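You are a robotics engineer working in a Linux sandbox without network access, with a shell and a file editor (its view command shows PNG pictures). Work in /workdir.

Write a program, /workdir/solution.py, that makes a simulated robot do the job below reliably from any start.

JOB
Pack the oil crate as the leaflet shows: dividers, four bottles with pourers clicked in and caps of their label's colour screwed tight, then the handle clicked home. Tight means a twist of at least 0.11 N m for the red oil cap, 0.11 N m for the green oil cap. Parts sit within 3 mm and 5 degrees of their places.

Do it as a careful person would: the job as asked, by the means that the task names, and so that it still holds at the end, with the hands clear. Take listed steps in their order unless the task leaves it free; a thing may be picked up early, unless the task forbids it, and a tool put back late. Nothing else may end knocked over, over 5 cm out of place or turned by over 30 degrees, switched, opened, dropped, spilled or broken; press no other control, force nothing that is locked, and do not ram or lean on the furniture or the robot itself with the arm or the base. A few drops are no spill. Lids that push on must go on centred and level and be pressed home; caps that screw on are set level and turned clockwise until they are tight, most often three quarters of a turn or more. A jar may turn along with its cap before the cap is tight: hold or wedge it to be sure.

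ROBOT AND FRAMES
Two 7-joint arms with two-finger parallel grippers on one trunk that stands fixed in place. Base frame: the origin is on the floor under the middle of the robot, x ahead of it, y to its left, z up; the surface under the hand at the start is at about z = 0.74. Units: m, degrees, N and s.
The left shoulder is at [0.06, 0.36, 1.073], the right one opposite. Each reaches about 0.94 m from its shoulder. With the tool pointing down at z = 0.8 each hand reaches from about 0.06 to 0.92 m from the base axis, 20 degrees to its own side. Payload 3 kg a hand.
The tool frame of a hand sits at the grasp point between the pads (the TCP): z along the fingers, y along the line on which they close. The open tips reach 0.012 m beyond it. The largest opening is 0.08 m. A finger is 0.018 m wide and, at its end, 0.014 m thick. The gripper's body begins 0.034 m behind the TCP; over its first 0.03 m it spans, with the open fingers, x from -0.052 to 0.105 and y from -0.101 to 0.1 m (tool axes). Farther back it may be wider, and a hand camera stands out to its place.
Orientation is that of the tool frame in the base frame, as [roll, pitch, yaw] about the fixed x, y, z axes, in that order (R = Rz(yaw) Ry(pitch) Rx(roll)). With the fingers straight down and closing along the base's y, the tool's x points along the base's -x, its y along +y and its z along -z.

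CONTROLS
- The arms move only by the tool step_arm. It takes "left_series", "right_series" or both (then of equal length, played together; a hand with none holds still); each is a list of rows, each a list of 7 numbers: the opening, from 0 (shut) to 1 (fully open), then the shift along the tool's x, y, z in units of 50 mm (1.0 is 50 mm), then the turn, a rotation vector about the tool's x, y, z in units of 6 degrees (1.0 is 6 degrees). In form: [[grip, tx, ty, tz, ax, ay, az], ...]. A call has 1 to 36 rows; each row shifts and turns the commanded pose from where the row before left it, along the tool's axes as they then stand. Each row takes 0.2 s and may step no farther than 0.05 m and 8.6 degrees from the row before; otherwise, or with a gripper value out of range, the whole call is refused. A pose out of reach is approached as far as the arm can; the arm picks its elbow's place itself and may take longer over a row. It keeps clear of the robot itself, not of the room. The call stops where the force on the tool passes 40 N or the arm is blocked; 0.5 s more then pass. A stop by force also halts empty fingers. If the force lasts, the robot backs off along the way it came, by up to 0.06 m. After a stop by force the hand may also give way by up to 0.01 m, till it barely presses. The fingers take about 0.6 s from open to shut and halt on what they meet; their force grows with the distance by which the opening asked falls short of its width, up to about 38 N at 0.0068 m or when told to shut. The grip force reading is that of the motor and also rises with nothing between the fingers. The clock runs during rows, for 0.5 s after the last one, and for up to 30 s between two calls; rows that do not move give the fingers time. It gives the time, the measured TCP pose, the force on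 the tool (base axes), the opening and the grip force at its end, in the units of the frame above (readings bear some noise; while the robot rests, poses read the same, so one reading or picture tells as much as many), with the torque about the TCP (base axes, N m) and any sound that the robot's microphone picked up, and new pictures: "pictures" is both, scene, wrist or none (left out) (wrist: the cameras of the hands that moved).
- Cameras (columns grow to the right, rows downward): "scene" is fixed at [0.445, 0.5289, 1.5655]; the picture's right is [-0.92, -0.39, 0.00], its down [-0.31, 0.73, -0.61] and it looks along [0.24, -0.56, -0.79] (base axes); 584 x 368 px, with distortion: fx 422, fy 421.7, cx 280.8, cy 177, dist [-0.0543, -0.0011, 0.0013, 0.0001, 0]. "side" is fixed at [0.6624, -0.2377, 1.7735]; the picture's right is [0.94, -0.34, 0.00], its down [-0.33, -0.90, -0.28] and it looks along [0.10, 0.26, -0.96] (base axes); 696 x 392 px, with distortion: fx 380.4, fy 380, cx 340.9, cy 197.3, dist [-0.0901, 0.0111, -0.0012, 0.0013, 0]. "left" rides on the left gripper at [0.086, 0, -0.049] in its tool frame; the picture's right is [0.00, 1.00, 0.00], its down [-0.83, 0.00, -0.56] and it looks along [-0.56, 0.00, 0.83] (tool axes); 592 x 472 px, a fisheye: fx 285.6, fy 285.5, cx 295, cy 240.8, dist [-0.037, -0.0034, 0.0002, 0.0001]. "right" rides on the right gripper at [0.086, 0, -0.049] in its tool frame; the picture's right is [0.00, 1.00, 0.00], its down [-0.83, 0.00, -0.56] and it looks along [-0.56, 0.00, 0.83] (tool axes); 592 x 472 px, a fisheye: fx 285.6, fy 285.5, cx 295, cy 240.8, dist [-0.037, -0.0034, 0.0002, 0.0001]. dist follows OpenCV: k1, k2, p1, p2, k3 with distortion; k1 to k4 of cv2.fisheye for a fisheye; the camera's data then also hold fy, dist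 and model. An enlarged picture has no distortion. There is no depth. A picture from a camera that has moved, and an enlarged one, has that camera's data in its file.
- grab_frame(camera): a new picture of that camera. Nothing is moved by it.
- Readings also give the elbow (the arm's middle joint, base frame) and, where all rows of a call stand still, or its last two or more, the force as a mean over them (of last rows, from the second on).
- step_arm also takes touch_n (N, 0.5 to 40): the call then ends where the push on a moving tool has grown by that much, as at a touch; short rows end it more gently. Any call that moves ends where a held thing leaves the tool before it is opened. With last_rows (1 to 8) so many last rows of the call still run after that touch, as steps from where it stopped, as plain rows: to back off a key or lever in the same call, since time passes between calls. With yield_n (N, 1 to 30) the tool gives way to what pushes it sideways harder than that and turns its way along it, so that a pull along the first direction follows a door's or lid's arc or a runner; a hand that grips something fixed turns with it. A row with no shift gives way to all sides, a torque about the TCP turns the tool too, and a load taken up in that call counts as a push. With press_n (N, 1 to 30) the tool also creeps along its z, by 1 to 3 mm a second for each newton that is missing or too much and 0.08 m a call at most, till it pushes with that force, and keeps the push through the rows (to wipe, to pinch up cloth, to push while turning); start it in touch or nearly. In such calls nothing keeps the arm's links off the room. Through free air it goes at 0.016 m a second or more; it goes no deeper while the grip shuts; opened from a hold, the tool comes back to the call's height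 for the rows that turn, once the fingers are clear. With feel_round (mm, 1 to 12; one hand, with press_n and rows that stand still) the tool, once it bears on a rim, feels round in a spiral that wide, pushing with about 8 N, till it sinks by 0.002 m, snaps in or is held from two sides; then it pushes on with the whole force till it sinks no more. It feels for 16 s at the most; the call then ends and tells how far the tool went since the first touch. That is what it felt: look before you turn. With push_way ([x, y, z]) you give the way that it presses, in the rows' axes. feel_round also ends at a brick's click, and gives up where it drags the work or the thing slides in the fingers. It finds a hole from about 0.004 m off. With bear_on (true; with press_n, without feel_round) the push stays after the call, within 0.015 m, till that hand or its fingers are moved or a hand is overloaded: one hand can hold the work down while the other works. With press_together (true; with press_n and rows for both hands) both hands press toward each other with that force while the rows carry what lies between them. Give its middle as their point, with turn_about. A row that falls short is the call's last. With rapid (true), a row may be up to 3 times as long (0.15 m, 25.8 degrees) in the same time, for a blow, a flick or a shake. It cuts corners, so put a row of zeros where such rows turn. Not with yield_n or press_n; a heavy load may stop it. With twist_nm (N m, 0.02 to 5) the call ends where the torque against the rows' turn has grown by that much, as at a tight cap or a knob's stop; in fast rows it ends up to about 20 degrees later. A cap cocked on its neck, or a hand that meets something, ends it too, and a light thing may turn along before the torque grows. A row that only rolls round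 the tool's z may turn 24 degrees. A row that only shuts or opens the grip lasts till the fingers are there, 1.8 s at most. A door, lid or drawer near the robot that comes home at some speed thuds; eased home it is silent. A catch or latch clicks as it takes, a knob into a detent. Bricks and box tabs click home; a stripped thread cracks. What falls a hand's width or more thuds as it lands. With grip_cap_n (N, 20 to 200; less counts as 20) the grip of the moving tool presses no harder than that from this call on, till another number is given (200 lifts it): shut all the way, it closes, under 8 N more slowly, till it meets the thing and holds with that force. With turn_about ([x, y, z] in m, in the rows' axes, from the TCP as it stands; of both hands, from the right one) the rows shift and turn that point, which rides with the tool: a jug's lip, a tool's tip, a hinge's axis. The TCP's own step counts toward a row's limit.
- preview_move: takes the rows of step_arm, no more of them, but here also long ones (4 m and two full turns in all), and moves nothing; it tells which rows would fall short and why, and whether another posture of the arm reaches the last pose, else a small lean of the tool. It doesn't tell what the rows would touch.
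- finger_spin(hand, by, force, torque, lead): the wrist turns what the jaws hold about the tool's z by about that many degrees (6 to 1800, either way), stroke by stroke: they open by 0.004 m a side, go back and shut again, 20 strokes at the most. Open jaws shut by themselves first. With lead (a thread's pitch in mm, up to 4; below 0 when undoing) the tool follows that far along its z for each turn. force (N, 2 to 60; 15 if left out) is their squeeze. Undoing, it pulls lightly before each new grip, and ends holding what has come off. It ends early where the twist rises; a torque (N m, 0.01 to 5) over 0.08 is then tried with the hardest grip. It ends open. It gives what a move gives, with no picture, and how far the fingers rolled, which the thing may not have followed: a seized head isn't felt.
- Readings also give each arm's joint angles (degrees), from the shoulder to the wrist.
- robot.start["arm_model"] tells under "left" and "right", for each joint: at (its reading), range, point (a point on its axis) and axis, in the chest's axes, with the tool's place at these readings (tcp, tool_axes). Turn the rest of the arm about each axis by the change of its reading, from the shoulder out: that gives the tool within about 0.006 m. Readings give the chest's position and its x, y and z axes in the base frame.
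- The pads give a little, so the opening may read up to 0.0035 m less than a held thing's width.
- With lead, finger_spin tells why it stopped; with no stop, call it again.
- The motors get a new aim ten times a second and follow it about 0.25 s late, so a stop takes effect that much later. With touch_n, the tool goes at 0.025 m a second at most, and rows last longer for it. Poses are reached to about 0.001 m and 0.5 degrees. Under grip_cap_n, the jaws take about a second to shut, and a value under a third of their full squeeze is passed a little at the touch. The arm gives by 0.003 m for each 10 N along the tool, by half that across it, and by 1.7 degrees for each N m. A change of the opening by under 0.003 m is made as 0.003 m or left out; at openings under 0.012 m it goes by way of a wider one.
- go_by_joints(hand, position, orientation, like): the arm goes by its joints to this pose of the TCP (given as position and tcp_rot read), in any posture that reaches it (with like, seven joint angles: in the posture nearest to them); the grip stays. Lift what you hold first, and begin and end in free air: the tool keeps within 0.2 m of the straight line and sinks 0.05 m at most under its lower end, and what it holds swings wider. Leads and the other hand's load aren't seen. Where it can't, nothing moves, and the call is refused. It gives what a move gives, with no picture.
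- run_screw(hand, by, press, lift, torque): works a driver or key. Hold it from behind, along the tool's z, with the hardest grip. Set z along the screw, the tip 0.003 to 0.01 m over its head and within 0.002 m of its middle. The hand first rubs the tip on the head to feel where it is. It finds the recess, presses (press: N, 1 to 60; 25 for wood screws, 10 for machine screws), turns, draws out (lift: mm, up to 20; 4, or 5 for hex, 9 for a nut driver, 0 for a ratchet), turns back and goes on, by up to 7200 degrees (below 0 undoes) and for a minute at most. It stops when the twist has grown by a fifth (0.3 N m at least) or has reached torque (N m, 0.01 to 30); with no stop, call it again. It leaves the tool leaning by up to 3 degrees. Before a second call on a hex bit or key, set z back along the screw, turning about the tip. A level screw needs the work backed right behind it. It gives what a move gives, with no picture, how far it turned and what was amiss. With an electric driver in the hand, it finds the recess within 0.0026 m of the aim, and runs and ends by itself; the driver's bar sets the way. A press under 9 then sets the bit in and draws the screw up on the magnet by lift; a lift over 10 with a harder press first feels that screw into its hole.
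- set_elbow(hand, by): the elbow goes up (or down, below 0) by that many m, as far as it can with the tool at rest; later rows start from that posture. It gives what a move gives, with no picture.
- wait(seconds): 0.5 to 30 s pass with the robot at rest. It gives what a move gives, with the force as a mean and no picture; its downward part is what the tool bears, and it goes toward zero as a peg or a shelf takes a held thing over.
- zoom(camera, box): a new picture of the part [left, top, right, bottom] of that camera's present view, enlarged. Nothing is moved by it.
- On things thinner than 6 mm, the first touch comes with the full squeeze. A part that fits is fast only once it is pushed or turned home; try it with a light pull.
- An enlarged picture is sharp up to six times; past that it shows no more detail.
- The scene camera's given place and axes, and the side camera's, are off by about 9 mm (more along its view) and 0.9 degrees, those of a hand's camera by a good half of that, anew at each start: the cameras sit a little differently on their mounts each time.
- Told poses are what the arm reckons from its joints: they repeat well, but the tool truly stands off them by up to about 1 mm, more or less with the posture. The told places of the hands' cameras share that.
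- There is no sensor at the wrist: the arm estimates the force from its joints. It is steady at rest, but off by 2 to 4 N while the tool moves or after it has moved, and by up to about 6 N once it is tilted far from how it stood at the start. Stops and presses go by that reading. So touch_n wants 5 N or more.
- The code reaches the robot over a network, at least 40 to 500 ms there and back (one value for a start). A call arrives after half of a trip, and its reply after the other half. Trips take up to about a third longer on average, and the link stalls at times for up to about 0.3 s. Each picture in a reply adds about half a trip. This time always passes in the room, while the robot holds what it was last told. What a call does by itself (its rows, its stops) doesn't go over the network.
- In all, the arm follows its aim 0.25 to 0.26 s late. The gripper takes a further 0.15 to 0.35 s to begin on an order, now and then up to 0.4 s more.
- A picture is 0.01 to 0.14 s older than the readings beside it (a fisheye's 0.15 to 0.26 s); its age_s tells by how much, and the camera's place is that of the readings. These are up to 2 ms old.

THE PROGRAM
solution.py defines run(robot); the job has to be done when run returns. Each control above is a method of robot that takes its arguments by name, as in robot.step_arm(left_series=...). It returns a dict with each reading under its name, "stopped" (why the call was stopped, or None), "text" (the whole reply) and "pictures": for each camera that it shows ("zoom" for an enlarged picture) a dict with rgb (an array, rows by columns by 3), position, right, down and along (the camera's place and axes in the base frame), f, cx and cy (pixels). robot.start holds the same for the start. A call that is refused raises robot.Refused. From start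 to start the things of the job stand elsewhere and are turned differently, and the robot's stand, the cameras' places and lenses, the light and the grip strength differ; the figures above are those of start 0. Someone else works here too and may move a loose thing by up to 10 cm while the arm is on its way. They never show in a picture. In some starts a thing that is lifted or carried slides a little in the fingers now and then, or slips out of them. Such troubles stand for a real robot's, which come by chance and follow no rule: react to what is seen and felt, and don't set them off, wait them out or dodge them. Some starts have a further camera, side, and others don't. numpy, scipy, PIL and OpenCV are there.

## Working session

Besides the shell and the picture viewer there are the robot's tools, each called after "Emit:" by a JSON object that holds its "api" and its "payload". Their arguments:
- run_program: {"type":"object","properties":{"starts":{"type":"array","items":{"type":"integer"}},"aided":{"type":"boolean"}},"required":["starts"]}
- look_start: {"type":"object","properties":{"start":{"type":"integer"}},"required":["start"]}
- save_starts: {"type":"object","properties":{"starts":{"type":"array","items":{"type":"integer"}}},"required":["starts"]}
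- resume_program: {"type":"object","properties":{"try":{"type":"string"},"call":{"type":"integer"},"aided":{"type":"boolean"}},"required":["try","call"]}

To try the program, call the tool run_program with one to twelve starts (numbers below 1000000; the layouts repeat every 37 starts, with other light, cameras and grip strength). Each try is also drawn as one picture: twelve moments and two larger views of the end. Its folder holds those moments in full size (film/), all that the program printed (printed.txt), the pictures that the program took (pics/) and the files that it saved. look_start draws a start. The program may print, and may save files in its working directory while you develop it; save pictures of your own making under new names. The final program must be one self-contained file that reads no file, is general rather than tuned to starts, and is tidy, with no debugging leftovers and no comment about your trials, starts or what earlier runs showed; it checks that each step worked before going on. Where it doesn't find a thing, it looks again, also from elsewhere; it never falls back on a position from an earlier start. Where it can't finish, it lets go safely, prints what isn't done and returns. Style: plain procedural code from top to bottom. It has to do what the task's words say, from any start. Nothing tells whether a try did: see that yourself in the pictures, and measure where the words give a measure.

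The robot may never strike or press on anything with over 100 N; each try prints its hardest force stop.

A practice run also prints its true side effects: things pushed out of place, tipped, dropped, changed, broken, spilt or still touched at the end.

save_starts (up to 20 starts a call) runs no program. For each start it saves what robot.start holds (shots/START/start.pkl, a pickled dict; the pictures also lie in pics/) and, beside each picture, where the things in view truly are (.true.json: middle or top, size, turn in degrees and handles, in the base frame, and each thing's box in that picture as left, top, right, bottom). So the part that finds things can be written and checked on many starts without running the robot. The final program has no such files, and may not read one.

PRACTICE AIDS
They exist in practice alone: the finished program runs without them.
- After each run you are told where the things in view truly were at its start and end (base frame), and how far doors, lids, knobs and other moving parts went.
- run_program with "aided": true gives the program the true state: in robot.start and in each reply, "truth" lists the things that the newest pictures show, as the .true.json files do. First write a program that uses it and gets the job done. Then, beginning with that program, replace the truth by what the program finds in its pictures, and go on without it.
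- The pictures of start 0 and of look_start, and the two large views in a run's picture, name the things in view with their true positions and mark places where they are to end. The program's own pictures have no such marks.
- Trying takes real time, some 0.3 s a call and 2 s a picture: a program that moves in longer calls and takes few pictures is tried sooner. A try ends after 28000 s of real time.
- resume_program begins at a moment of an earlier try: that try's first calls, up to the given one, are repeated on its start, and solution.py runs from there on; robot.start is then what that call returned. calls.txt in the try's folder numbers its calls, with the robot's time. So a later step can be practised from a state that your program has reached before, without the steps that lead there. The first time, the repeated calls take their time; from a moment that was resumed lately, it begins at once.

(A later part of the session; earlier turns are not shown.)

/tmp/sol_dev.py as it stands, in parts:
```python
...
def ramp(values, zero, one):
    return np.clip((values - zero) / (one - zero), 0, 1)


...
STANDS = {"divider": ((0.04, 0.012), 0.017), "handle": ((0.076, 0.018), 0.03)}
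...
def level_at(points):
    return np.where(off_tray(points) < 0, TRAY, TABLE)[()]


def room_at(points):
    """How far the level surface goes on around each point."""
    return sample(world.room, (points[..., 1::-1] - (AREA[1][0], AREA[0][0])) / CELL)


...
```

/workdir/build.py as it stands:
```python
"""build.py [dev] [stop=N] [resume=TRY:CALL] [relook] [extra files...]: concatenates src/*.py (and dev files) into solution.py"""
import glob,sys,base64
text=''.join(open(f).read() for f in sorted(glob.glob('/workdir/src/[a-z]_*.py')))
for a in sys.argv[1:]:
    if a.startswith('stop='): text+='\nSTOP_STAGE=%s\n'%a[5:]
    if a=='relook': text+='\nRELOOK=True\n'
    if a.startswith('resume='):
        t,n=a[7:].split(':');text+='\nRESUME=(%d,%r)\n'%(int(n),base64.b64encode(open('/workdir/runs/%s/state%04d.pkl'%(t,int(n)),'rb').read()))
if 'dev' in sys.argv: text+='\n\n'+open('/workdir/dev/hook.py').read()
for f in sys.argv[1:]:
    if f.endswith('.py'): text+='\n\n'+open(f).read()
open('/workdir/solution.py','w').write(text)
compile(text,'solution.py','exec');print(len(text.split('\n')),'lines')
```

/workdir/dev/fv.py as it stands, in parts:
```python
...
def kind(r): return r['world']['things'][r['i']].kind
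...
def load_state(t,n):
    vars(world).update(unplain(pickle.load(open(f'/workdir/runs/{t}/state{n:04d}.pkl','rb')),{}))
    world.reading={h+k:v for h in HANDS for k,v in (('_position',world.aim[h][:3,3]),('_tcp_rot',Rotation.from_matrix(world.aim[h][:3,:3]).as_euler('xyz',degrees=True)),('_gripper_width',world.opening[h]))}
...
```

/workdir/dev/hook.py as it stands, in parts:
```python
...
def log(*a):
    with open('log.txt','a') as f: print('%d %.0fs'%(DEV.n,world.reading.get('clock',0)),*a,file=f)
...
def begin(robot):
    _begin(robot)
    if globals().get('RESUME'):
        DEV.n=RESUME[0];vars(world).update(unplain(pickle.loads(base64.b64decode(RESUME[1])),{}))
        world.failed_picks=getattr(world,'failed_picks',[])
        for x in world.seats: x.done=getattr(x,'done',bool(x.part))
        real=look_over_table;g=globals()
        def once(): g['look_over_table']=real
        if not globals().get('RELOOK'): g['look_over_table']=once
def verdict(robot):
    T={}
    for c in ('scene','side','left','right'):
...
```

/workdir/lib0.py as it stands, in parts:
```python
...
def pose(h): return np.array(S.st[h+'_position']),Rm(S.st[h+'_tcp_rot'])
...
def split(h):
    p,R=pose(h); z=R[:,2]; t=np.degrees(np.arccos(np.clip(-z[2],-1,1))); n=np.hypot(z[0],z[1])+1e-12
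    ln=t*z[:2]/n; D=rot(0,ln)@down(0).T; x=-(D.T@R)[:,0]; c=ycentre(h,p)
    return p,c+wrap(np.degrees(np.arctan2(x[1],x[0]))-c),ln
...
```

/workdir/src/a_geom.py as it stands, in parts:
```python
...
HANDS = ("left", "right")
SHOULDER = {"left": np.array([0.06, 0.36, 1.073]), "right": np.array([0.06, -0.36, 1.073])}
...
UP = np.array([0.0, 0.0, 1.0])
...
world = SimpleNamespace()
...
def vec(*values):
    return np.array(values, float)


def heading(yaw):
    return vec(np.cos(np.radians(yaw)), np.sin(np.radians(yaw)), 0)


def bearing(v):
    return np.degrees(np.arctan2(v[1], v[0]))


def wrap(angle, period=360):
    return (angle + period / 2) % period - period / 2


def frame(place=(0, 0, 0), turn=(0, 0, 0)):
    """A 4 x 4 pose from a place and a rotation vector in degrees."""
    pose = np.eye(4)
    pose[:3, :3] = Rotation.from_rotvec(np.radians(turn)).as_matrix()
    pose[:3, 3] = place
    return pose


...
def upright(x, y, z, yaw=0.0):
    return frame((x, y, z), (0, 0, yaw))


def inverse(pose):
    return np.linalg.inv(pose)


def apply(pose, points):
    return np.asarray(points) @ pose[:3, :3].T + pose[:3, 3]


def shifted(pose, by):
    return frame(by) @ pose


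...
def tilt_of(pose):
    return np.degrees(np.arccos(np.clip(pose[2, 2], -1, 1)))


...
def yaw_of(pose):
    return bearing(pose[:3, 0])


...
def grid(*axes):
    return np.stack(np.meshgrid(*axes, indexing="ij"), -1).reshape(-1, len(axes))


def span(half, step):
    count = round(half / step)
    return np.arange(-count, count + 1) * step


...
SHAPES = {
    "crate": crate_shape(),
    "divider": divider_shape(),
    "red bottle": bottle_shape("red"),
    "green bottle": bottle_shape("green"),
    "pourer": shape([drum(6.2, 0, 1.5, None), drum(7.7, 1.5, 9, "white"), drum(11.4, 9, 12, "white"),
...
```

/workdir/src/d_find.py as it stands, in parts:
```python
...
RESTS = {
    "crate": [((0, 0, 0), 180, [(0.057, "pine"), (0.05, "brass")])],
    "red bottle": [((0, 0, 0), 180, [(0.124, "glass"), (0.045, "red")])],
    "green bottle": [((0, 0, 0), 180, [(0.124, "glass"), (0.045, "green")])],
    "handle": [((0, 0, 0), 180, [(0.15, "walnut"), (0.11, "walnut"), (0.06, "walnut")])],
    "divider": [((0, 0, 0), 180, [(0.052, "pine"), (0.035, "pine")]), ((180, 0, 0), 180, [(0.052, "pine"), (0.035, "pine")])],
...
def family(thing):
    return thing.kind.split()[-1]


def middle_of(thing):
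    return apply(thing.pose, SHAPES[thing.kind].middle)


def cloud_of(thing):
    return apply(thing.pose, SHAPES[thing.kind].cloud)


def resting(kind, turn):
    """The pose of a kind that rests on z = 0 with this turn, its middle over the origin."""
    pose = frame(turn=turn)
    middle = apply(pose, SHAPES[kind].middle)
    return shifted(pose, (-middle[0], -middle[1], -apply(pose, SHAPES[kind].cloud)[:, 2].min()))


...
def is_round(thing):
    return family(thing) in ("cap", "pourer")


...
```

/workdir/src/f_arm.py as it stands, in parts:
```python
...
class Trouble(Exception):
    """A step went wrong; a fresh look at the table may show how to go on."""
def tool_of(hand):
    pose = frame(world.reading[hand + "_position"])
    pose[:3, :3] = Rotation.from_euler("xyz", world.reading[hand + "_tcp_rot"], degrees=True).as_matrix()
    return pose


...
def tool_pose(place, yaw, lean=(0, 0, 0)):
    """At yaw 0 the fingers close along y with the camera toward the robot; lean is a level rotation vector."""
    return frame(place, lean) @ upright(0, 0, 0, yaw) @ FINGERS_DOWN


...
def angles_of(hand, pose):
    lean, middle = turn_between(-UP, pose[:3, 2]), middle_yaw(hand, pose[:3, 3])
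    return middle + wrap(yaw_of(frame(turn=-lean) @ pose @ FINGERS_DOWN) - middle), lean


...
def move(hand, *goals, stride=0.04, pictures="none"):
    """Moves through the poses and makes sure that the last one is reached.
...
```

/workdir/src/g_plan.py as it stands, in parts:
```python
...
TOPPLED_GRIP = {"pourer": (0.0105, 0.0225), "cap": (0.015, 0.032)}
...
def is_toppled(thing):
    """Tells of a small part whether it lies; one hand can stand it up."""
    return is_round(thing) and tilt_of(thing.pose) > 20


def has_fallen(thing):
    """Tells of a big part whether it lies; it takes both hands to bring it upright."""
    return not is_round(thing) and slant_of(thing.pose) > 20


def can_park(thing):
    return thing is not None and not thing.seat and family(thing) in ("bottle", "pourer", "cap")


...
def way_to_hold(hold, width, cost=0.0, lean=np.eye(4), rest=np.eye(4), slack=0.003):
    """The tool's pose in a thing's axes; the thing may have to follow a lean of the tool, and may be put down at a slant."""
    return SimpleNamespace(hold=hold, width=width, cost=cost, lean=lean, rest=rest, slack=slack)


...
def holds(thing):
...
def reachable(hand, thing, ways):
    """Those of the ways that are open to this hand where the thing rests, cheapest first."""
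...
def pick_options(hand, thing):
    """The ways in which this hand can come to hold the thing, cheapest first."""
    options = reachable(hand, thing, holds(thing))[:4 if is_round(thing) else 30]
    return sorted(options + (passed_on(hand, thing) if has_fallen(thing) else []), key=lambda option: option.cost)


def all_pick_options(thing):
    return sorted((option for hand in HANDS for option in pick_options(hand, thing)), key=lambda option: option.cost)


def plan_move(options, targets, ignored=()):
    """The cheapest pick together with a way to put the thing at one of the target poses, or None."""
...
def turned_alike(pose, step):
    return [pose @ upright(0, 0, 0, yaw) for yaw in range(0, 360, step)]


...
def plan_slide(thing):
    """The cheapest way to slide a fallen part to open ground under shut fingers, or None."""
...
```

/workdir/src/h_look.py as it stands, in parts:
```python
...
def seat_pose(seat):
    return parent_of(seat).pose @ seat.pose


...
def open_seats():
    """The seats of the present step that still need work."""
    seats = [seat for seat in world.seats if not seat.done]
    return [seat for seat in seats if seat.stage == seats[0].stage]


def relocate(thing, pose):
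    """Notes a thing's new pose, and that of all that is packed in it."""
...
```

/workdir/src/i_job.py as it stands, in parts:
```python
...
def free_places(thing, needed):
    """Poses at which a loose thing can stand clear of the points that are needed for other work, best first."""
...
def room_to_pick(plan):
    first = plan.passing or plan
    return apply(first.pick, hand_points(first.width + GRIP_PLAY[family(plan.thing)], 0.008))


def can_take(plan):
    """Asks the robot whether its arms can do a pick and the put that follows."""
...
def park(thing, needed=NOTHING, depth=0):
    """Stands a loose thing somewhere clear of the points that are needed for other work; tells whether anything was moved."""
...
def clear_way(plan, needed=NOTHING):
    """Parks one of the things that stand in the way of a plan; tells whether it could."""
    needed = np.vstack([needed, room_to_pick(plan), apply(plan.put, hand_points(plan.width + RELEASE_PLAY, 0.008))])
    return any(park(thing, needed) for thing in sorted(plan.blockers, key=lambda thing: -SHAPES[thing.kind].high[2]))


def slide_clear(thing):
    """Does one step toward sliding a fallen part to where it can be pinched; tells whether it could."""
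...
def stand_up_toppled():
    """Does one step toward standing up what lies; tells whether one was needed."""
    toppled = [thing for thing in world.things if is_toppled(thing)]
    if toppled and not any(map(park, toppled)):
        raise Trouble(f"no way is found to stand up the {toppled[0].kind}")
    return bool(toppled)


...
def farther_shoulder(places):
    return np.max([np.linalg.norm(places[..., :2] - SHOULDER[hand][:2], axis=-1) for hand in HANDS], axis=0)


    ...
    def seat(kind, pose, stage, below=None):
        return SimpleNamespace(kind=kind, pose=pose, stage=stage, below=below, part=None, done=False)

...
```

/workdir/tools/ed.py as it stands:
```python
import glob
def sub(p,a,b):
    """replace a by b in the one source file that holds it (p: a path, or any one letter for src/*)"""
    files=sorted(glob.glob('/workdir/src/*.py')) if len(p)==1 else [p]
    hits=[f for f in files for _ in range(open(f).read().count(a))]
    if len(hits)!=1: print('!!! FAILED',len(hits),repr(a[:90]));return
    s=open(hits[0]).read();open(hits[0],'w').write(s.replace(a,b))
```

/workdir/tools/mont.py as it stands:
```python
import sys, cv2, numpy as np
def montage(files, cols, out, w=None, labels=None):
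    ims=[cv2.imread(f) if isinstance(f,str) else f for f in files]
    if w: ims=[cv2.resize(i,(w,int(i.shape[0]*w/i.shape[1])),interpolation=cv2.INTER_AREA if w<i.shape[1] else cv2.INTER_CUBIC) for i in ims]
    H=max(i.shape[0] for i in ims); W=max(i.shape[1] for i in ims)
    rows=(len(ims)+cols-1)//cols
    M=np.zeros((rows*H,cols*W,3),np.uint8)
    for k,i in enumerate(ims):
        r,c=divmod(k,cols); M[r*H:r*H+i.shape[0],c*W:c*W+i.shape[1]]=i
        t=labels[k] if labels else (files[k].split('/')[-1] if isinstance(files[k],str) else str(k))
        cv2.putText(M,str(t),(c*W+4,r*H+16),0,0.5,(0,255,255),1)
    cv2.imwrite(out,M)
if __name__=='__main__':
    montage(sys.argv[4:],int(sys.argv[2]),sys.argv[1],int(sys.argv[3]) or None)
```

```bash
cd /workdir; export OMP_NUM_THREADS=1 OPENBLAS_NUM_THREADS=1; PYTHONPATH=tools python - <<'E'
from ed import sub
sub('g','''def pinches(thing):''','''def rough_holds(thing):
    """Steeply leaning holds on a small part, which serve only to carry it, as it rests, to a place with more room."""
    if not is_round(thing):
        return []
    middle, ways = apply(thing.pose, TOPPLED_GRIP[family(thing)][0] * UP), []
    rest = shifted(thing.pose, -vec(*middle[:2], cloud_of(thing)[:, 2].min()))
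    for yaw, pitch, beyond in grid(range(0, 360, 15), span(48, 8), (0, 0.004, 0.008)):
        tool = tool_pose(middle, yaw) @ frame(turn=(0, pitch, 0)) @ frame((0, 0, -beyond))
        width, askew = np.ptp(cloud_of(thing) @ tool[:3, 1]), abs(np.sin(2 * np.arccos(thing.pose[:3, 2] @ tool[:3, 1])))
        cost = 0.03 * abs(pitch) + 150 * beyond + 2 * askew
        ways.append(way_to_hold(inverse(thing.pose) @ tool, width, cost, rest=rest, slack=0.35 * width))
    return ways


def pinches(thing):''')
sub('g','''def pick_options(hand, thing):
    """The ways in which this hand can come to hold the thing, cheapest first."""
    options = reachable(hand, thing, holds(thing))[:4 if is_round(thing) else 30]''','''def pick_options(hand, thing, ways_to_hold=holds):
    """The ways in which this hand can come to hold the thing, cheapest first."""
    options = reachable(hand, thing, ways_to_hold(thing))[:4 if is_round(thing) else 30]''')
sub('g','''def all_pick_options(thing):
    return sorted((option for hand in HANDS for option in pick_options(hand, thing)), key=lambda option: option.cost)''','''def all_pick_options(thing, ways_to_hold=holds):
    options = [option for hand in HANDS for option in pick_options(hand, thing, ways_to_hold)]
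    return sorted(options, key=lambda option: option.cost)''')
sub('g','''    if not is_round(thing):
        return []
    middle, ways =''','''    middle, ways =''')
sub('i','''    options = all_pick_options(thing)[:4 if is_round(thing) else 12]
    if options and all(option.blockers for option in options) and depth < 2:
        return any(park(other, np.vstack([needed, room_to_pick(options[0])]), depth + 1) for other in options[0].blockers)
    for place in free_places(thing, needed):
        plan = plan_move([option for option in options if not option.blockers], turned_alike(place, 20))
        if plan and not plan.blockers and can_take(plan):
            take(plan)
            set_down(plan)
            return True
    return False
''','''    for ways_to_hold in (holds, rough_holds) if is_round(thing) else (holds,):
        options = all_pick_options(thing, ways_to_hold)[:4 if is_round(thing) else 12]
        unblocked = [option for option in options if not option.blockers]
        if options and not unblocked and depth < 2:
            if any(park(other, np.vstack([needed, room_to_pick(options[0])]), depth + 1) for other in options[0].blockers):
                return True
        for place in free_places(thing, needed) if unblocked else ():
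            plan = plan_move(unblocked, turned_alike(place, 20))
            if plan and not plan.blockers and can_take(plan):
                take(plan)
                set_down(plan)
                return True
    return False
''')
sub('i','''def work_on(seats):''','''def make_packable(thing):
    """Does one step toward bringing a loose part to where it can be taken for packing; tells whether it could."""
    if has_fallen(thing):
        return can_park(thing) and park(thing) or slide_clear(thing)
    return can_park(thing) and not all_pick_options(thing) and park(thing)


def work_on(seats):''')
sub('i','''    elif not (plan and clear_way(plan) or any(can_park(thing) and park(thing) or slide_clear(thing) for thing in world.things if has_fallen(thing))):''','''    elif not (plan and clear_way(plan) or any(map(make_packable, world.things))):''')
E
cd dev; cat > fz.py <<'E'
"""planning fuzzer: fz.py MODE FROM TO [v]; MODE none|move|drop|crate"""
from fv import *
import base,os
def first_states():
    S={}
    for d in sorted(glob.glob('/workdir/runs/03[1-9]_*')+glob.glob('/workdir/runs/04[0-26-9]_*')+glob.glob('/workdir/runs/0[5-9]*')):
        f=sorted(glob.glob(d+'/state*.pkl'))
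        if f and int(f[0][-8:-4])<12: S[int(d.split('start')[1])%37]=(d.split('/')[-1],int(f[0][-8:-4]))
    return S
S=first_states();F=SimpleNamespace()
def sync(): world.reading={h+k:v for h in HANDS for k,v in (('_position',world.aim[h][:3,3]),('_tcp_rot',Rotation.from_matrix(world.aim[h][:3,:3]).as_euler('xyz',degrees=True)),('_gripper_width',.08),('_joint angles',[0]*7))}
def group(t): return [t]+[o for o in world.things if o.seat] if t is world.crate else [t]
def is_free(t,pose,gap):
    c=apply(pose,SHAPES[t.kind].cloud);low=c[c[:,2]<c[:,2].min()+.012]
    if room_at(low).min()<.002: return False
    o=np.vstack([cloud_of(x) for x in world.things if x not in group(t)])
    inside=abs(apply(inverse(world.crate.pose),c)[:,:2]).max(1).min()<.06 and t is not world.crate
    return cKDTree(o[:,:2]).query(c[:,:2])[0].min()>gap and not inside
def levelled(t,pose):
    c=apply(pose,SHAPES[t.kind].cloud);return shifted(pose,(level_at(c.mean(0))-c[:,2].min())*UP)
def shove(t):
    for _ in range(40):
        m=t.pose[:3,3];p=levelled(t,frame(m+F.rng.uniform(.04,.1)*heading(F.rng.uniform(0,360)),(0,0,F.rng.uniform(-25,25)))@shifted(t.pose,-m))
        if is_free(t,p,.012): relocate(t,p);F.log.append('MOVED %s to %s'%(t.kind,middle_of(t).round(3)));return True
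def drop(t,plan):
    for _ in range(200):
        a=F.rng.random();at=a*plan.pick[:3,3]+(1-a)*plan.put[:3,3]+F.rng.normal(0,.04,3)
        turns=[r[0] for r in RESTS[t.kind]]+[(180,0,0)]*('cap' in t.kind) if is_round(t) else [(90,0,0)]
        p=levelled(t,upright(*at,F.rng.uniform(0,360))@resting(t.kind,turns[F.rng.integers(len(turns))]))
        if is_free(t,p,.002): t.pose=p;F.log.append('DROPPED %s at %s tilt %.0f'%(t.kind,middle_of(t).round(3),tilt_of(p)));return True
class Again(Exception): pass
def take(plan):
    t=plan.thing;F.n+=1;h=plan.hand
    F.log.append('%s %s%s%s c%.1f'%(h[0],t.kind,'' if hasattr(plan,'seat') else ' PARK',' PASS'*bool(plan.passing),plan.cost))
    if F.n>=F.at and not F.hit:
        if F.mode=='move' and t.kind not in STANDS: F.hit=shove(t)
        elif F.mode=='crate': F.hit=shove(world.crate)
        elif F.mode=='drop' and is_round(t): F.hit=drop(t,plan)
        elif F.mode=='big' and not is_round(t) and t is not world.crate: F.hit=drop(t,plan)
        if F.hit: raise Again()
    world.busy={h};world.aim[h]=plan.put;sync();F.cost=max(F.cost,plan.cost)
def set_down(plan):
    t=plan.thing;p=plan.target
    if is_round(t):
        ts=[r[0][1] for r in RESTS[t.kind]]+[180];tl=min(ts,key=lambda x:abs(x-tilt_of(p)-10*(tilt_of(p)<35)*0))
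        p=levelled(t,upright(*apply(p,SHAPES[t.kind].middle),bearing(p[:3,2]))@resting(t.kind,(0,tl,0)))
    relocate(t,p)
def pack(plan):
    take(plan);t,s=plan.thing,plan.seat;t.seat,s.part,s.done=s,t,True;t.pose=seat_pose(s)@plan.turn
def let_go(h,t,p): relocate(t,p)
def slide(thing):
    plan=base.plan_slide(thing)
    if not plan or plan.blockers: return plan and base.clear_way(plan,plan.swept)
    F.log.append('SLIDE');thing.pose=plan.end.pose;return True
def look_over_table():
    pass
for k,v in dict(take=take,set_down=set_down,pack=pack,let_go=let_go,slide_clear=slide,can_take=lambda p:True,move=lambda *a,**k:None,look_over_table=look_over_table).items(): setattr(base,k,v)
def episode(mode,seed):
    t,n=S[sorted(S)[seed%len(S)]];load_state(t,n);world.failed_picks=[];sync()
    for x in world.seats: x.done=getattr(x,'done',False)
    F.rng=np.random.default_rng(seed);F.mode,F.n,F.hit,F.log,F.cost=mode,0,False,[],0;F.at=F.rng.integers(1,19);res='steps';F.name=t
    for _ in range(60):
        if not open_seats(): res='ok';break
        try: base.work_on(open_seats())
        except Again: pass
        except Trouble as e: res=str(e);break
    return res
if __name__=='__main__':
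    mode=sys.argv[1];bad=0;t0=time.time();seeds=range(int(sys.argv[2]),int(sys.argv[3])) if sys.argv[2].isdigit() else eval(sys.argv[2])
    for seed in seeds:
        r=episode(mode,seed);bad+=r!='ok'
        if r!='ok' or 'v' in sys.argv or F.n>26: print(seed,F.name,r,'n',F.n,'cost %.1f'%F.cost,[l for l in F.log if l[0].isupper() or 'vv' in sys.argv],flush=True)
    print('layouts',len(S),'bad',bad,'of',len(seeds),'%.0fs'%(time.time()-t0))
E
timeout 560 python fz.py none 0 37 v | cut -c1-120
```

```text
0 041_start39 ok n 17 cost 2.4 []
1 038_start3 ok n 16 cost 2.1 []
2 038_start4 ok n 16 cost 2.2 []
3 038_start5 ok n 15 cost 2.9 []
4 041_start44 ok n 17 cost 2.8 []
5 041_start45 ok n 17 cost 3.1 []
6 039_start13 ok n 16 cost 2.1 []
7 041_start51 ok n 17 cost 2.8 []
8 042_start52 ok n 17 cost 2.2 []
9 042_start53 ok n 17 cost 9.4 []
10 042_start54 ok n 20 cost 9.1 []
11 042_start55 ok n 18 cost 11.1 []
12 042_start56 ok n 16 cost 2.3 []
13 042_start57 ok n 16 cost 2.3 []
14 042_start58 ok n 16 cost 2.2 []
15 042_start59 ok n 17 cost 4.0 []
16 042_start60 ok n 20 cost 4.0 []
17 042_start61 ok n 15 cost 3.0 []
18 046_start62 ok n 19 cost 10.6 []
19 046_start63 ok n 17 cost 3.7 []
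20 046_start64 ok n 18 cost 11.1 []
21 046_start65 ok n 19 cost 8.6 []
22 046_start66 ok n 21 cost 5.7 []
23 046_start67 ok n 19 cost 5.0 []
24 046_start68 ok n 18 cost 3.9 []
25 046_start69 ok n 16 cost 2.1 []
26 046_start70 ok n 15 cost 2.3 []
27 046_start71 ok n 16 cost 3.2 []
28 046_start72 ok n 18 cost 3.9 []
29 046_start73 ok n 16 cost 5.4 []
30 041_start39 ok n 17 cost 2.4 []
31 038_start3 ok n 16 cost 2.1 []
32 038_start4 ok n 16 cost 2.2 []
33 038_start5 ok n 15 cost 2.9 []
34 041_start44 ok n 17 cost 2.8 []
35 041_start45 ok n 17 cost 3.1 []
36 039_start13 ok n 16 cost 2.1 []
layouts 30 bad 0 of 37 177s
```

```bash
cd /workdir/dev; export OMP_NUM_THREADS=1 OPENBLAS_NUM_THREADS=1; (timeout 550 python fz.py move 0 80 > /tmp/f1.txt 2>&1 &) ; timeout 550 python fz.py drop 0 70 > /tmp/f2.txt 2>&1; sleep 5; cut -c1-220 /tmp/f1.txt /tmp/f2.txt
```

```text
layouts 30 bad 0 of 80 444s
0 041_start39 no way is found to pack a red cap n 16 cost 2.4 ['DROPPED red cap at [0.621 0.049 0.755] tilt 0']
21 046_start65 steps n 60 cost 8.6 ['DROPPED pourer at [ 0.649 -0.135  0.751] tilt 64']
28 046_start72 steps n 60 cost 9.6 ['DROPPED pourer at [0.608 0.069 0.751] tilt 64']
38 042_start52 no way is found to stand up the pourer n 9 cost 2.2 ['DROPPED pourer at [ 0.66  -0.157  0.751] tilt 112']
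51 046_start65 steps n 60 cost 8.6 ['DROPPED pourer at [ 0.77  -0.067  0.751] tilt 64']
58 046_start72 steps n 60 cost 11.7 ['DROPPED pourer at [ 0.675 -0.402  0.756] tilt 112']
65 041_start45 no way is found to stand up the pourer n 9 cost 3.1 ['DROPPED pourer at [ 0.542 -0.071  0.751] tilt 112']
layouts 30 bad 7 of 70 497s
```

```bash
cd /workdir/dev; export OMP_NUM_THREADS=1 OPENBLAS_NUM_THREADS=1; cat >> fz.py <<'E'
def draw(name):
    im=np.full((900,520,3),255,np.uint8)
    def px(p): return np.c_[(p[:,0]-.42)*1000,(.4-p[:,1])*1000].astype(int)
    for u in px(world.fixtures): cv2.circle(im,tuple(map(int,u)),1,(170,170,170),-1)
    for t in world.things:
        col={'r':(0,0,220),'g':(0,160,0),'p':(200,0,0)}.get(t.kind[0],(0,120,170))
        for s in SHAPES[t.kind].solids: cv2.polylines(im,[cv2.convexHull(px(apply(t.pose,s.corners)).astype(np.int32))],True,col,1,cv2.LINE_AA)
    cv2.putText(im,name,(5,15),0,.5,(0,0,0));return im
E
cat > t47.py <<'E'
from fz import *
ims=[]
for seed in eval(sys.argv[2]):
    r=episode(sys.argv[1],seed);k=[i for i,l in enumerate(F.log) if l[0].isupper()][0];print(seed,r,F.log[k:k+7],[(t.kind,middle_of(t).round(3),round(tilt_of(t.pose))) for t in world.things if is_toppled(t)]);ims.append(draw(str(seed)))
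cv2.imwrite('/workdir/view/a.png',np.hstack(ims))
E
sed -i 's/for _ in range(60):/for _ in range(34):/' fz.py; timeout 500 python t47.py drop "[0,21,38,65]"
```

```text
0 no way is found to pack a red cap ['DROPPED red cap at [0.621 0.049 0.755] tilt 0'] []
21 steps ['DROPPED pourer at [ 0.649 -0.135  0.751] tilt 64', 'r pourer PARK c1.0', 'r pourer PARK c10.3', 'r pourer PARK c3.6', 'r pourer PARK c3.7', 'r pourer PARK c4.0', 'r pourer PARK c4.5'] [('pourer', array([ 0.866, -0.069,  0.751]), 64)]
38 no way is found to stand up the pourer ['DROPPED pourer at [ 0.66  -0.157  0.751] tilt 112'] [('pourer', array([ 0.66 , -0.157,  0.751]), 112)]
65 no way is found to stand up the pourer ['DROPPED pourer at [ 0.542 -0.071  0.751] tilt 112'] [('pourer', array([ 0.542, -0.071,  0.751]), 112)]
```

View /workdir/view/a.png

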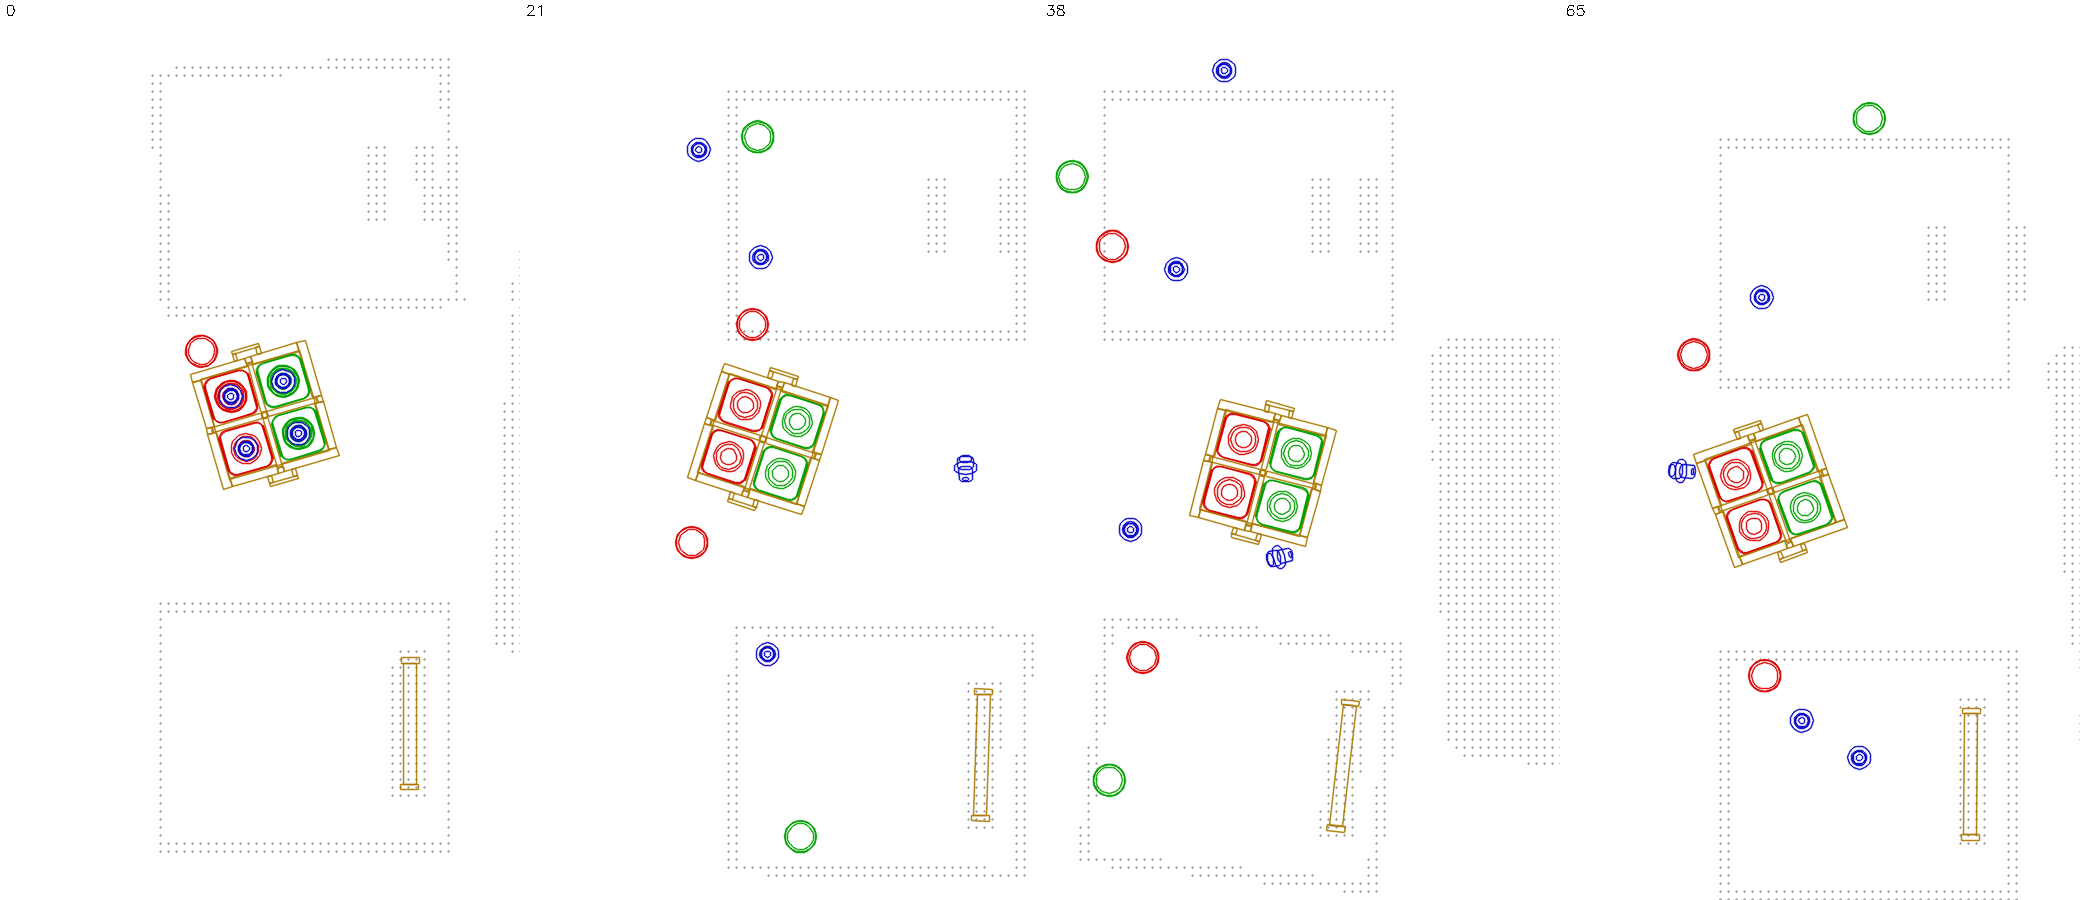

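```bash
cd /workdir; export OMP_NUM_THREADS=1 OPENBLAS_NUM_THREADS=1; PYTHONPATH=tools python - <<'E'
from ed import sub
sub('i','''    return [upright(*spots[k, :2], level_at(spots[k])) for k in np.argsort(cost)[:400:8] if cost[k] < np.inf]
''','''    while cost.min(initial=np.inf) < np.inf:
        best = spots[cost.argmin()]
        yield upright(*best[:2], level_at(best))
        cost[np.linalg.norm(spots - best, axis=1) < 0.035] = np.inf
''')
sub('i','''def stand_up_toppled():
    """Does one step toward standing up what lies; tells whether one was needed."""
    toppled = [thing for thing in world.things if is_toppled(thing)]
    if toppled and not any(map(park, toppled)):
        raise Trouble(f"no way is found to stand up the {toppled[0].kind}")
    return bool(toppled)
''','''def stand_up_toppled():
    """Does one step toward standing up the small parts that lie; tells whether a step was done."""
    return any(park(thing) for thing in world.things if is_toppled(thing))
''')
sub('i','''LONGEST_DRAW = 0.045
''','''LONGEST_DRAW = 0.045
CRATE_FOOTPRINT = np.vstack([grid(span(0.06, 0.01), span(0.06, 0.01), [0]), grid([-0.071, 0.071], span(0.015, 0.015), [0])])
''')
sub('i','''def bring_crate_closer():
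    """Does one step toward standing the crate where both hands reach all of it; tells whether one was needed."""''','''def loose_things():
    return [thing for thing in world.things if thing is not world.crate and not thing.seat]


def gaps_to_crate(pose):
    """How far each loose thing would be from the crate at this pose."""
    local = apply(inverse(pose), [middle_of(thing) for thing in loose_things()])
    return (abs(local[:, :2]) - (0.07, 0.06)).max(1) - [1.2 * SHAPES[thing.kind].high[1] for thing in loose_things()]


def bring_crate_closer():
    """Does one step toward standing the crate where both hands reach all of it; tells whether one was needed."""''')
sub('i','''    footprint = grid(span(0.06, 0.01), span(0.06, 0.01), [0])
    footprint = np.vstack([footprint, grid([-0.071, 0.071], span(0.015, 0.015), [0])])
''','')
sub('i','''    loose = [thing for thing in world.things if thing is not crate and not thing.seat]
    choices = []''','''    choices = []''')
sub('i','''            room = room_at(apply(target, footprint)).min()
            if room > 0.005:
                local = apply(inverse(target), [middle_of(thing) for thing in loose])
                gaps = (abs(local[:, :2]) - (0.07, 0.06)).max(1) - [SHAPES[thing.kind].high[1] * 1.2 for thing in loose]
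''','''            room = room_at(apply(target, CRATE_FOOTPRINT)).min()
            if room > 0.005:
                gaps = gaps_to_crate(target)
''')
sub('i','''zip(loose, gaps) if gap < 0.01}))''','''zip(loose_things(), gaps) if gap < 0.01}))''')
sub('i','''                return clear_way(plan, apply(target, footprint))
            take(plan)
            set_down(plan)
            return True
    return False
''','''                return clear_way(plan, apply(target, CRATE_FOOTPRINT))
            take(plan)
            set_down(plan)
            return True
    return False


def cost_of_drag(way):
    """How badly the crate would stand after a straight drag; infinite if something is in its way."""
    poses = [shifted(world.crate.pose, part * way) for part in np.linspace(0, 1, 5)]
    rooms = np.array([room_at(apply(pose, CRATE_FOOTPRINT)).min() for pose in poses])
    gaps = np.array([gaps_to_crate(pose) for pose in poses])
    if (rooms < min(rooms[0], 0.005)).any() or rooms[-1] == 0 or (gaps < gaps[0].clip(max=0.008)).any():
        return np.inf
    return 120 * max(0, farther_shoulder(poses[-1][:3, 3]) - 0.75) + 5 * ramp(gaps[-1], 0.06, 0).sum() + 10 * np.linalg.norm(way)


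def drag_crate():
    """Drags the loaded crate by an uncapped bottle, into reach and away from loose parts; tells whether it could."""
    packed = [thing for thing in world.things if thing not in loose_things()]
    bottles = [seat.below.below.part for seat in world.seats if "cap" in seat.kind and not seat.part]
    options = {bottle: all_pick_options(bottle) for bottle in bottles if bottle}
    ways = sorted(grid(span(0.12, 0.01), span(0.12, 0.01), [0]), key=cost_of_drag)
    for way in [way for way in ways[:30] if cost_of_drag(way) < cost_of_drag(0 * way) - 1]:
        plans = [plan_move([option for option in own if abs(option.pick[:3, 1] @ way) > 0.8 * np.linalg.norm(way)],
                           [shifted(bottle.pose, way)], packed) for bottle, own in options.items()]
        plans = [plan for plan in plans if plan and not plan.blockers]
        if plans:
            plan = min(plans, key=lambda plan: plan.cost - 1000 * way @ (plan.pick - world.crate.pose)[:3, 3])
            take(plan)
            plan.thing.holder = None
            move(plan.hand, shifted(world.aim[plan.hand], way), stride=0.004)
            let_go(plan.hand, world.crate, shifted(world.crate.pose, way))
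            look_over_table()
            return True
    return False
''')
sub('i','''        for hand in HANDS if fitting else ():''','''        for hand in HANDS if fitting and not is_toppled(thing) else ():''')
sub('i','''any(map(make_packable, world.things))):''','''any(map(make_packable, world.things)) or drag_crate()):''')
sub('i','''    return can_park(thing) and not all_pick_options(thing) and park(thing)''','''    return can_park(thing) and not is_toppled(thing) and not all_pick_options(thing) and park(thing)''')
E
cd dev; sed -i "s/^def let_go(h,t,p): relocate(t,p)/def let_go(h,t,p):\n    if t is world.crate: F.log.append('DRAG %s'%(p-t.pose)[:2,3].round(2))\n    relocate(t,p)/" fz.py
(timeout 570 python fz.py crate 0 70 > /tmp/f1.txt 2>&1 &) ; timeout 570 python fz.py drop "[0,21,28,38,51,58,65]" v > /tmp/f2.txt 2>&1; cut -c1-220 /tmp/f2.txt
```

```text
0 041_start39 ok n 19 cost 2.4 ['DROPPED red cap at [0.621 0.049 0.755] tilt 0', 'DRAG [-0.04 -0.09]']
21 046_start65 steps n 34 cost 9.4 ['DROPPED pourer at [ 0.649 -0.135  0.751] tilt 64']
28 046_start72 ok n 22 cost 9.1 ['DROPPED pourer at [0.608 0.069 0.751] tilt 64']
38 042_start52 ok n 21 cost 10.6 ['DROPPED pourer at [ 0.66  -0.157  0.751] tilt 112', 'DRAG [-0.09  0.04]']
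51 046_start65 steps n 34 cost 8.6 ['DROPPED pourer at [ 0.77  -0.067  0.751] tilt 64']
58 046_start72 steps n 34 cost 11.7 ['DROPPED pourer at [ 0.675 -0.402  0.756] tilt 112']
65 041_start45 ok n 22 cost 15.3 ['DROPPED pourer at [ 0.542 -0.071  0.751] tilt 112', 'DRAG [0.04 0.01]']
layouts 30 bad 3 of 7 68s
```

```bash
cd /workdir/dev; export OMP_NUM_THREADS=1 OPENBLAS_NUM_THREADS=1; cat > t47.py <<'E'
from fz import *
import fz
sd=fz.set_down
def spy(plan):
    a=tilt_of(plan.thing.pose);sd(plan)
    if F.hit and F.n<F.at+14: print(plan.hand[0],plan.thing.kind,'tilt %.0f target %.0f -> %.0f'%(a,tilt_of(plan.target),tilt_of(plan.thing.pose)),middle_of(plan.thing).round(3),'dir %.0f cost %.1f'%(bearing(plan.thing.pose[:3,2]),plan.cost),'rough'*(plan.slack>.004))
base.set_down=spy
for seed in eval(sys.argv[2]): print(seed,episode(sys.argv[1],seed))
E
timeout 500 python t47.py drop "[21,58]"; cat /tmp/f1.txt
```

```text
r red cap tilt 0 target 0 -> 0 [ 0.672 -0.262  0.76 ] dir 0 cost 1.4 
r pourer tilt 0 target 0 -> 0 [ 0.738 -0.254  0.757] dir 0 cost 0.9 Traceback (most recent call last):
  File "/workdir/dev/t47.py", line 8, in <module>
    for seed in eval(sys.argv[2]): print(seed,episode(sys.argv[1],seed))
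                                              ~~~~~~~^^^^^^^^^^^^^^^^^^
  File "/workdir/dev/fz.py", line 66, in episode
    try: base.work_on(open_seats())
         ~~~~~~~~~~~~^^^^^^^^^^^^^^
  File "/workdir/src/i_job.py", line 504, in work_on
    if stand_up_toppled() or draw_tray_closer() or bring_crate_closer():
       ~~~~~~~~~~~~~~~~^^
  File "/workdir/src/i_job.py", line 182, in stand_up_toppled
    return any(park(thing) for thing in world.things if is_toppled(thing))
  File "/workdir/src/i_job.py", line 182, in <genexpr>
    return any(park(thing) for thing in world.things if is_toppled(thing))
               ~~~~^^^^^^^
  File "/workdir/src/i_job.py", line 145, in park
    set_down(plan)
    ~~~~~~~~^^^^^^
  File "/workdir/dev/t47.py", line 6, in spy
    if F.hit and F.n<F.at+14: print(plan.hand[0],plan.thing.kind,'tilt %.0f target %.0f -> %.0f'%(a,tilt_of(plan.target),tilt_of(plan.thing.pose)),middle_of(plan.thing).round(3),'dir %.0f cost %.1f'%(bearing(plan.thing.pose[:3,2]),plan.cost),'rough'*(plan.slack>.004))
                                                                                                                                                                                                                                                  ~~~~~~~^^~~~~~~~~~~~~~~~~
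TypeError: can't multiply sequence by non-int of type 'numpy.bool'
```

```bash
cd /workdir/dev; export OMP_NUM_THREADS=1 OPENBLAS_NUM_THREADS=1; sed -i "s/'rough'\*(plan.slack>.004)/'rough'*int(plan.slack>.004)/" t47.py; timeout 500 python t47.py drop "[21,58]"; cat /tmp/f1.txt
```

```text
r red cap tilt 0 target 0 -> 0 [ 0.672 -0.262  0.76 ] dir 0 cost 1.4 
r pourer tilt 0 target 0 -> 0 [ 0.738 -0.254  0.757] dir 0 cost 0.9 
r pourer tilt 64 target 64 -> 64 [ 0.846 -0.145  0.751] dir 11 cost 3.6 rough
r pourer tilt 64 target 64 -> 64 [ 0.847 -0.146  0.751] dir 11 cost 1.4 rough
r pourer tilt 64 target 64 -> 64 [ 0.848 -0.148  0.751] dir 11 cost 1.4 rough
r pourer tilt 64 target 64 -> 64 [ 0.839 -0.15   0.751] dir 11 cost 1.4 rough
r pourer tilt 64 target 64 -> 64 [ 0.839 -0.152  0.751] dir 11 cost 1.3 rough
r pourer tilt 64 target 64 -> 64 [ 0.84  -0.153  0.751] dir 11 cost 1.4 rough
21 steps
r pourer tilt 112 target 66 -> 64 [ 0.844 -0.163  0.751] dir 20 cost 11.7 
r pourer tilt 64 target 64 -> 64 [ 0.845 -0.166  0.751] dir 20 cost 1.5 rough
r pourer tilt 64 target 64 -> 64 [ 0.846 -0.169  0.751] dir 20 cost 1.5 rough
r pourer tilt 64 target 64 -> 64 [ 0.847 -0.162  0.751] dir 20 cost 1.5 rough
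r pourer tilt 64 target 64 -> 64 [ 0.848 -0.166  0.751] dir 20 cost 1.5 rough
r pourer tilt 64 target 64 -> 64 [ 0.84  -0.169  0.751] dir 20 cost 1.5 rough
r pourer tilt 64 target 64 -> 64 [ 0.841 -0.172  0.751] dir 40 cost 1.2 rough
r pourer tilt 64 target 64 -> 64 [ 0.844 -0.168  0.751] dir 20 cost 1.6 rough
r pourer tilt 64 target 64 -> 64 [ 0.845 -0.161  0.751] dir 20 cost 1.5 rough
r pourer tilt 64 target 64 -> 64 [ 0.846 -0.165  0.751] dir 20 cost 1.5 rough
r pourer tilt 64 target 64 -> 64 [ 0.847 -0.168  0.751] dir 20 cost 1.5 rough
r pourer tilt 64 target 64 -> 64 [ 0.848 -0.161  0.751] dir 20 cost 1.5 rough
r pourer tilt 64 target 64 -> 64 [ 0.849 -0.164  0.751] dir 20 cost 1.5 rough
58 steps
```

```bash
cd /workdir; export OMP_NUM_THREADS=1 OPENBLAS_NUM_THREADS=1; cat /tmp/f1.txt | cut -c1-200; PYTHONPATH=tools python - <<'E'
from ed import sub
sub('g','''def plan_move(options, targets, ignored=()):''','''def turned_away(thing, pose):
    """The cost of laying a small part down with its top away from the robot, where it is hard to take again."""
    if not is_round(thing) or tilt_of(pose) < 45:
        return 0
    return abs(wrap(bearing(pose[:3, 2]) - bearing(-pose[:3, 3]))) / 30


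def plan_move(options, targets, ignored=()):''')
sub('g','''            cost += option.cost + abs(angles_of(hand, put)[0] - angles_of(hand, option.pick)[0]) / 900
''','''            cost += option.cost + abs(angles_of(hand, put)[0] - angles_of(hand, option.pick)[0]) / 900
            cost += turned_away(option.thing, target @ option.rest)
''')
E
cd dev; timeout 500 python t47.py drop "[21,51,58]"; cat /tmp/f1.txt | cut -c1-200
```

```text
r red cap tilt 0 target 0 -> 0 [ 0.672 -0.262  0.76 ] dir 0 cost 1.4 
r pourer tilt 0 target 0 -> 0 [ 0.738 -0.254  0.757] dir 0 cost 0.9 
r pourer tilt 64 target 64 -> 64 [ 0.846 -0.144  0.751] dir 31 cost 8.3 rough
r pourer tilt 64 target 64 -> 64 [ 0.838 -0.149  0.751] dir 71 cost 5.2 rough
r pourer tilt 64 target 64 -> 64 [ 0.845 -0.148  0.751] dir 71 cost 6.1 rough
r pourer tilt 64 target 64 -> 64 [ 0.841 -0.147  0.751] dir 71 cost 6.4 rough
r pourer tilt 64 target 64 -> 64 [ 0.848 -0.145  0.751] dir 71 cost 6.7 rough
r pourer tilt 64 target 64 -> 64 [ 0.844 -0.145  0.751] dir 151 cost 4.5 rough
21 ok
r pourer tilt 64 target 64 -> 64 [ 0.858 -0.098  0.751] dir -44 cost 11.2 rough
r pourer tilt 64 target 64 -> 64 [ 0.861 -0.092  0.751] dir -84 cost 7.4 rough
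r pourer tilt 64 target 64 -> 64 [ 0.859 -0.082  0.751] dir -124 cost 7.0 rough
r pourer tilt 64 target 14 -> 0 [ 0.865 -0.073  0.752] dir 0 cost 4.6 
r pourer tilt 0 target 0 -> 0 [ 0.865 -0.073  0.752] dir 0 cost 2.8 rough
r pourer tilt 0 target 0 -> 0 [ 0.865 -0.073  0.752] dir 0 cost 2.8 rough
51 steps
r pourer tilt 112 target 66 -> 64 [ 0.844 -0.163  0.751] dir 80 cost 16.0 
r pourer tilt 64 target 64 -> 64 [ 0.841 -0.163  0.751] dir 160 cost 4.4 rough
r pourer tilt 64 target 8 -> 0 [ 0.851 -0.166  0.752] dir 0 cost 2.5 
58 ok
```

```bash
cd /workdir; export OMP_NUM_THREADS=1 OPENBLAS_NUM_THREADS=1; cat /tmp/f1.txt | cut -c1-200; PYTHONPATH=tools python - <<'E'
from ed import sub
sub('i','''    spots = spots[room_at(spots) > radius + 0.005]
''','''    spots = spots[(room_at(spots) > radius + 0.005) & (from_shoulders(spots).min(0) < 0.78)]
''')
sub('i','''ramp(others, 0.04, 0.01) + ramp(wanted, 0.11, 0.04)
''','''ramp(others, 0.04, 0.01) + ramp(wanted, 0.11, 0.04)
    cost += 2 * ramp(from_shoulders(spots).min(0), 0.72, 0.78)
''')
sub('i','''def farther_shoulder(places):
    return np.max([np.linalg.norm(places[..., :2] - SHOULDER[hand][:2], axis=-1) for hand in HANDS], axis=0)
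''','''def farther_shoulder(places):
    return from_shoulders(places).max(0)
''')
sub('f','''def steps_between(hand''','''def from_shoulders(places):
    """Level distances from the left shoulder and from the right."""
    return np.array([np.linalg.norm(places[..., :2] - SHOULDER[hand][:2], axis=-1) for hand in HANDS])


def steps_between(hand''')
E
cd dev; timeout 500 python t47.py drop "[21,51,58]"; cat /tmp/f1.txt | cut -c1-200; pgrep -f fz.py
```

```text
r red cap tilt 0 target 0 -> 0 [ 0.672 -0.262  0.76 ] dir 0 cost 1.4 
r pourer tilt 0 target 0 -> 0 [ 0.738 -0.254  0.757] dir 0 cost 0.9 
r pourer tilt 64 target 64 -> 64 [ 0.625 -0.564  0.751] dir 131 cost 3.9 rough
r pourer tilt 64 target 8 -> 0 [ 0.622 -0.562  0.752] dir 0 cost 2.5 
21 ok
r pourer tilt 64 target 64 -> 64 [ 0.737 -0.297  0.756] dir 176 cost 6.4 rough
r pourer tilt 64 target 8 -> 0 [ 0.737 -0.298  0.757] dir 0 cost 2.6 
51 ok
r pourer tilt 112 target 66 -> 64 [ 0.624 -0.583  0.751] dir 140 cost 12.2 
r pourer tilt 64 target 8 -> 0 [ 0.622 -0.589  0.752] dir 0 cost 2.5 
58 ok
12023
12025
```

```bash
cd /workdir; sleep 200; cat /tmp/f1.txt | cut -c1-200; pgrep -f fz.py; ls runs/046_start64/state* runs/046_start67/state* runs/046_start71/state* | sed 's/.*start//' | tr '\n' ' '; grep -n "slipped" runs/046_start64/log.txt runs/046_start71/log.txt; grep -n "thud" runs/046_start64/log.txt | cut -c1-200; sed -n 240,250p runs/046_start64/calls.txt
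```

```text
12023
12025
64/state0010.pkl 64/state0024.pkl 64/state0038.pkl 64/state0051.pkl 64/state0068.pkl 64/state0087.pkl 64/state0105.pkl 64/state0124.pkl 64/state0143.pkl 64/state0164.pkl 64/state0184.pkl 64/state0207.pkl 64/state0227.pkl 64/state0237.pkl 64/state0257.pkl 64/state0267.pkl 64/state0278.pkl 64/state0288.pkl 64/state0299.pkl 64/state0309.pkl 64/state0320.pkl 64/state0330.pkl 67/state0007.pkl 67/state0021.pkl 67/state0032.pkl 67/state0049.pkl 67/state0061.pkl 67/state0080.pkl 67/state0101.pkl 67/state0120.pkl 67/state0138.pkl 67/state0159.pkl 67/state0176.pkl 67/state0197.pkl 67/state0221.pkl 67/state0245.pkl 67/state0252.pkl 67/state0261.pkl 67/state0268.pkl 67/state0275.pkl 67/state0282.pkl 67/state0291.pkl 67/state0300.pkl 67/state0307.pkl 71/state0007.pkl 71/state0018.pkl 71/state0036.pkl 71/state0052.pkl 71/state0069.pkl 71/state0087.pkl 71/state0106.pkl 71/state0125.pkl 71/state0145.pkl 71/state0167.pkl 71/state0188.pkl 71/state0210.pkl 71/state0242.pkl 71/state0272.pkl 71/state0309.pkl 71/state0325.pkl 71/state0386.pkl 71/state0451.pkl 71/state0515.pkl 71/state0577.pkl 71/state0640.pkl 71/state0707.pkl 71/state0772.pkl 71/state0837.pkl runs/046_start64/log.txt:167:245 538s TROUBLE the pourer slipped out of the left hand
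runs/046_start71/log.txt:227:317 744s TROUBLE the green cap slipped out of the right hand
166:245 538s     l  {} [0.6662, -0.0134, 0.9466] [-179.9, -0.3, 120.7] F [1.5, 1.0, 0.8] w 0.0 ['heard: thud', 'stopped in row 16 (left hand): the held thing left the tool']
240 527.5 s zoom
241 528.7 s step_arm
242 531.2 s step_arm
243 532.8 s step_arm
244 534.0 s step_arm
245 537.9 s step_arm
246 539.5 s step_arm
247 541.3 s step_arm
248 542.4 s step_arm
249 547.0 s step_arm
250 551.0 s step_arm
```

```bash
cd /workdir; python - <<'E'
s=open('dev/hook.py').read()
s=s.replace("        if not globals().get('RELOOK'): g['look_over_table']=once\n","        if not globals().get('RELOOK'): g['look_over_table']=once\n        else: world.aim={h:tool_of(h) for h in HANDS}\n")
s+='''_drag=drag_crate
def drag_crate():
    p=world.crate.pose;r=_drag();log('DRAG',r,((world.crate.pose-p)[:2,3]*1e3).round(),'turn %.0f'%wrap(yaw_of(world.crate.pose)-yaw_of(p)));return r
'''
open('dev/hook.py','w').write(s)
E
python build.py dev resume=046_start64:237 relook stop=4; sleep 60; cat /tmp/f1.txt | cut -c1-200
```

```text
2468 lines
layouts 30 bad 0 of 70 454s
```

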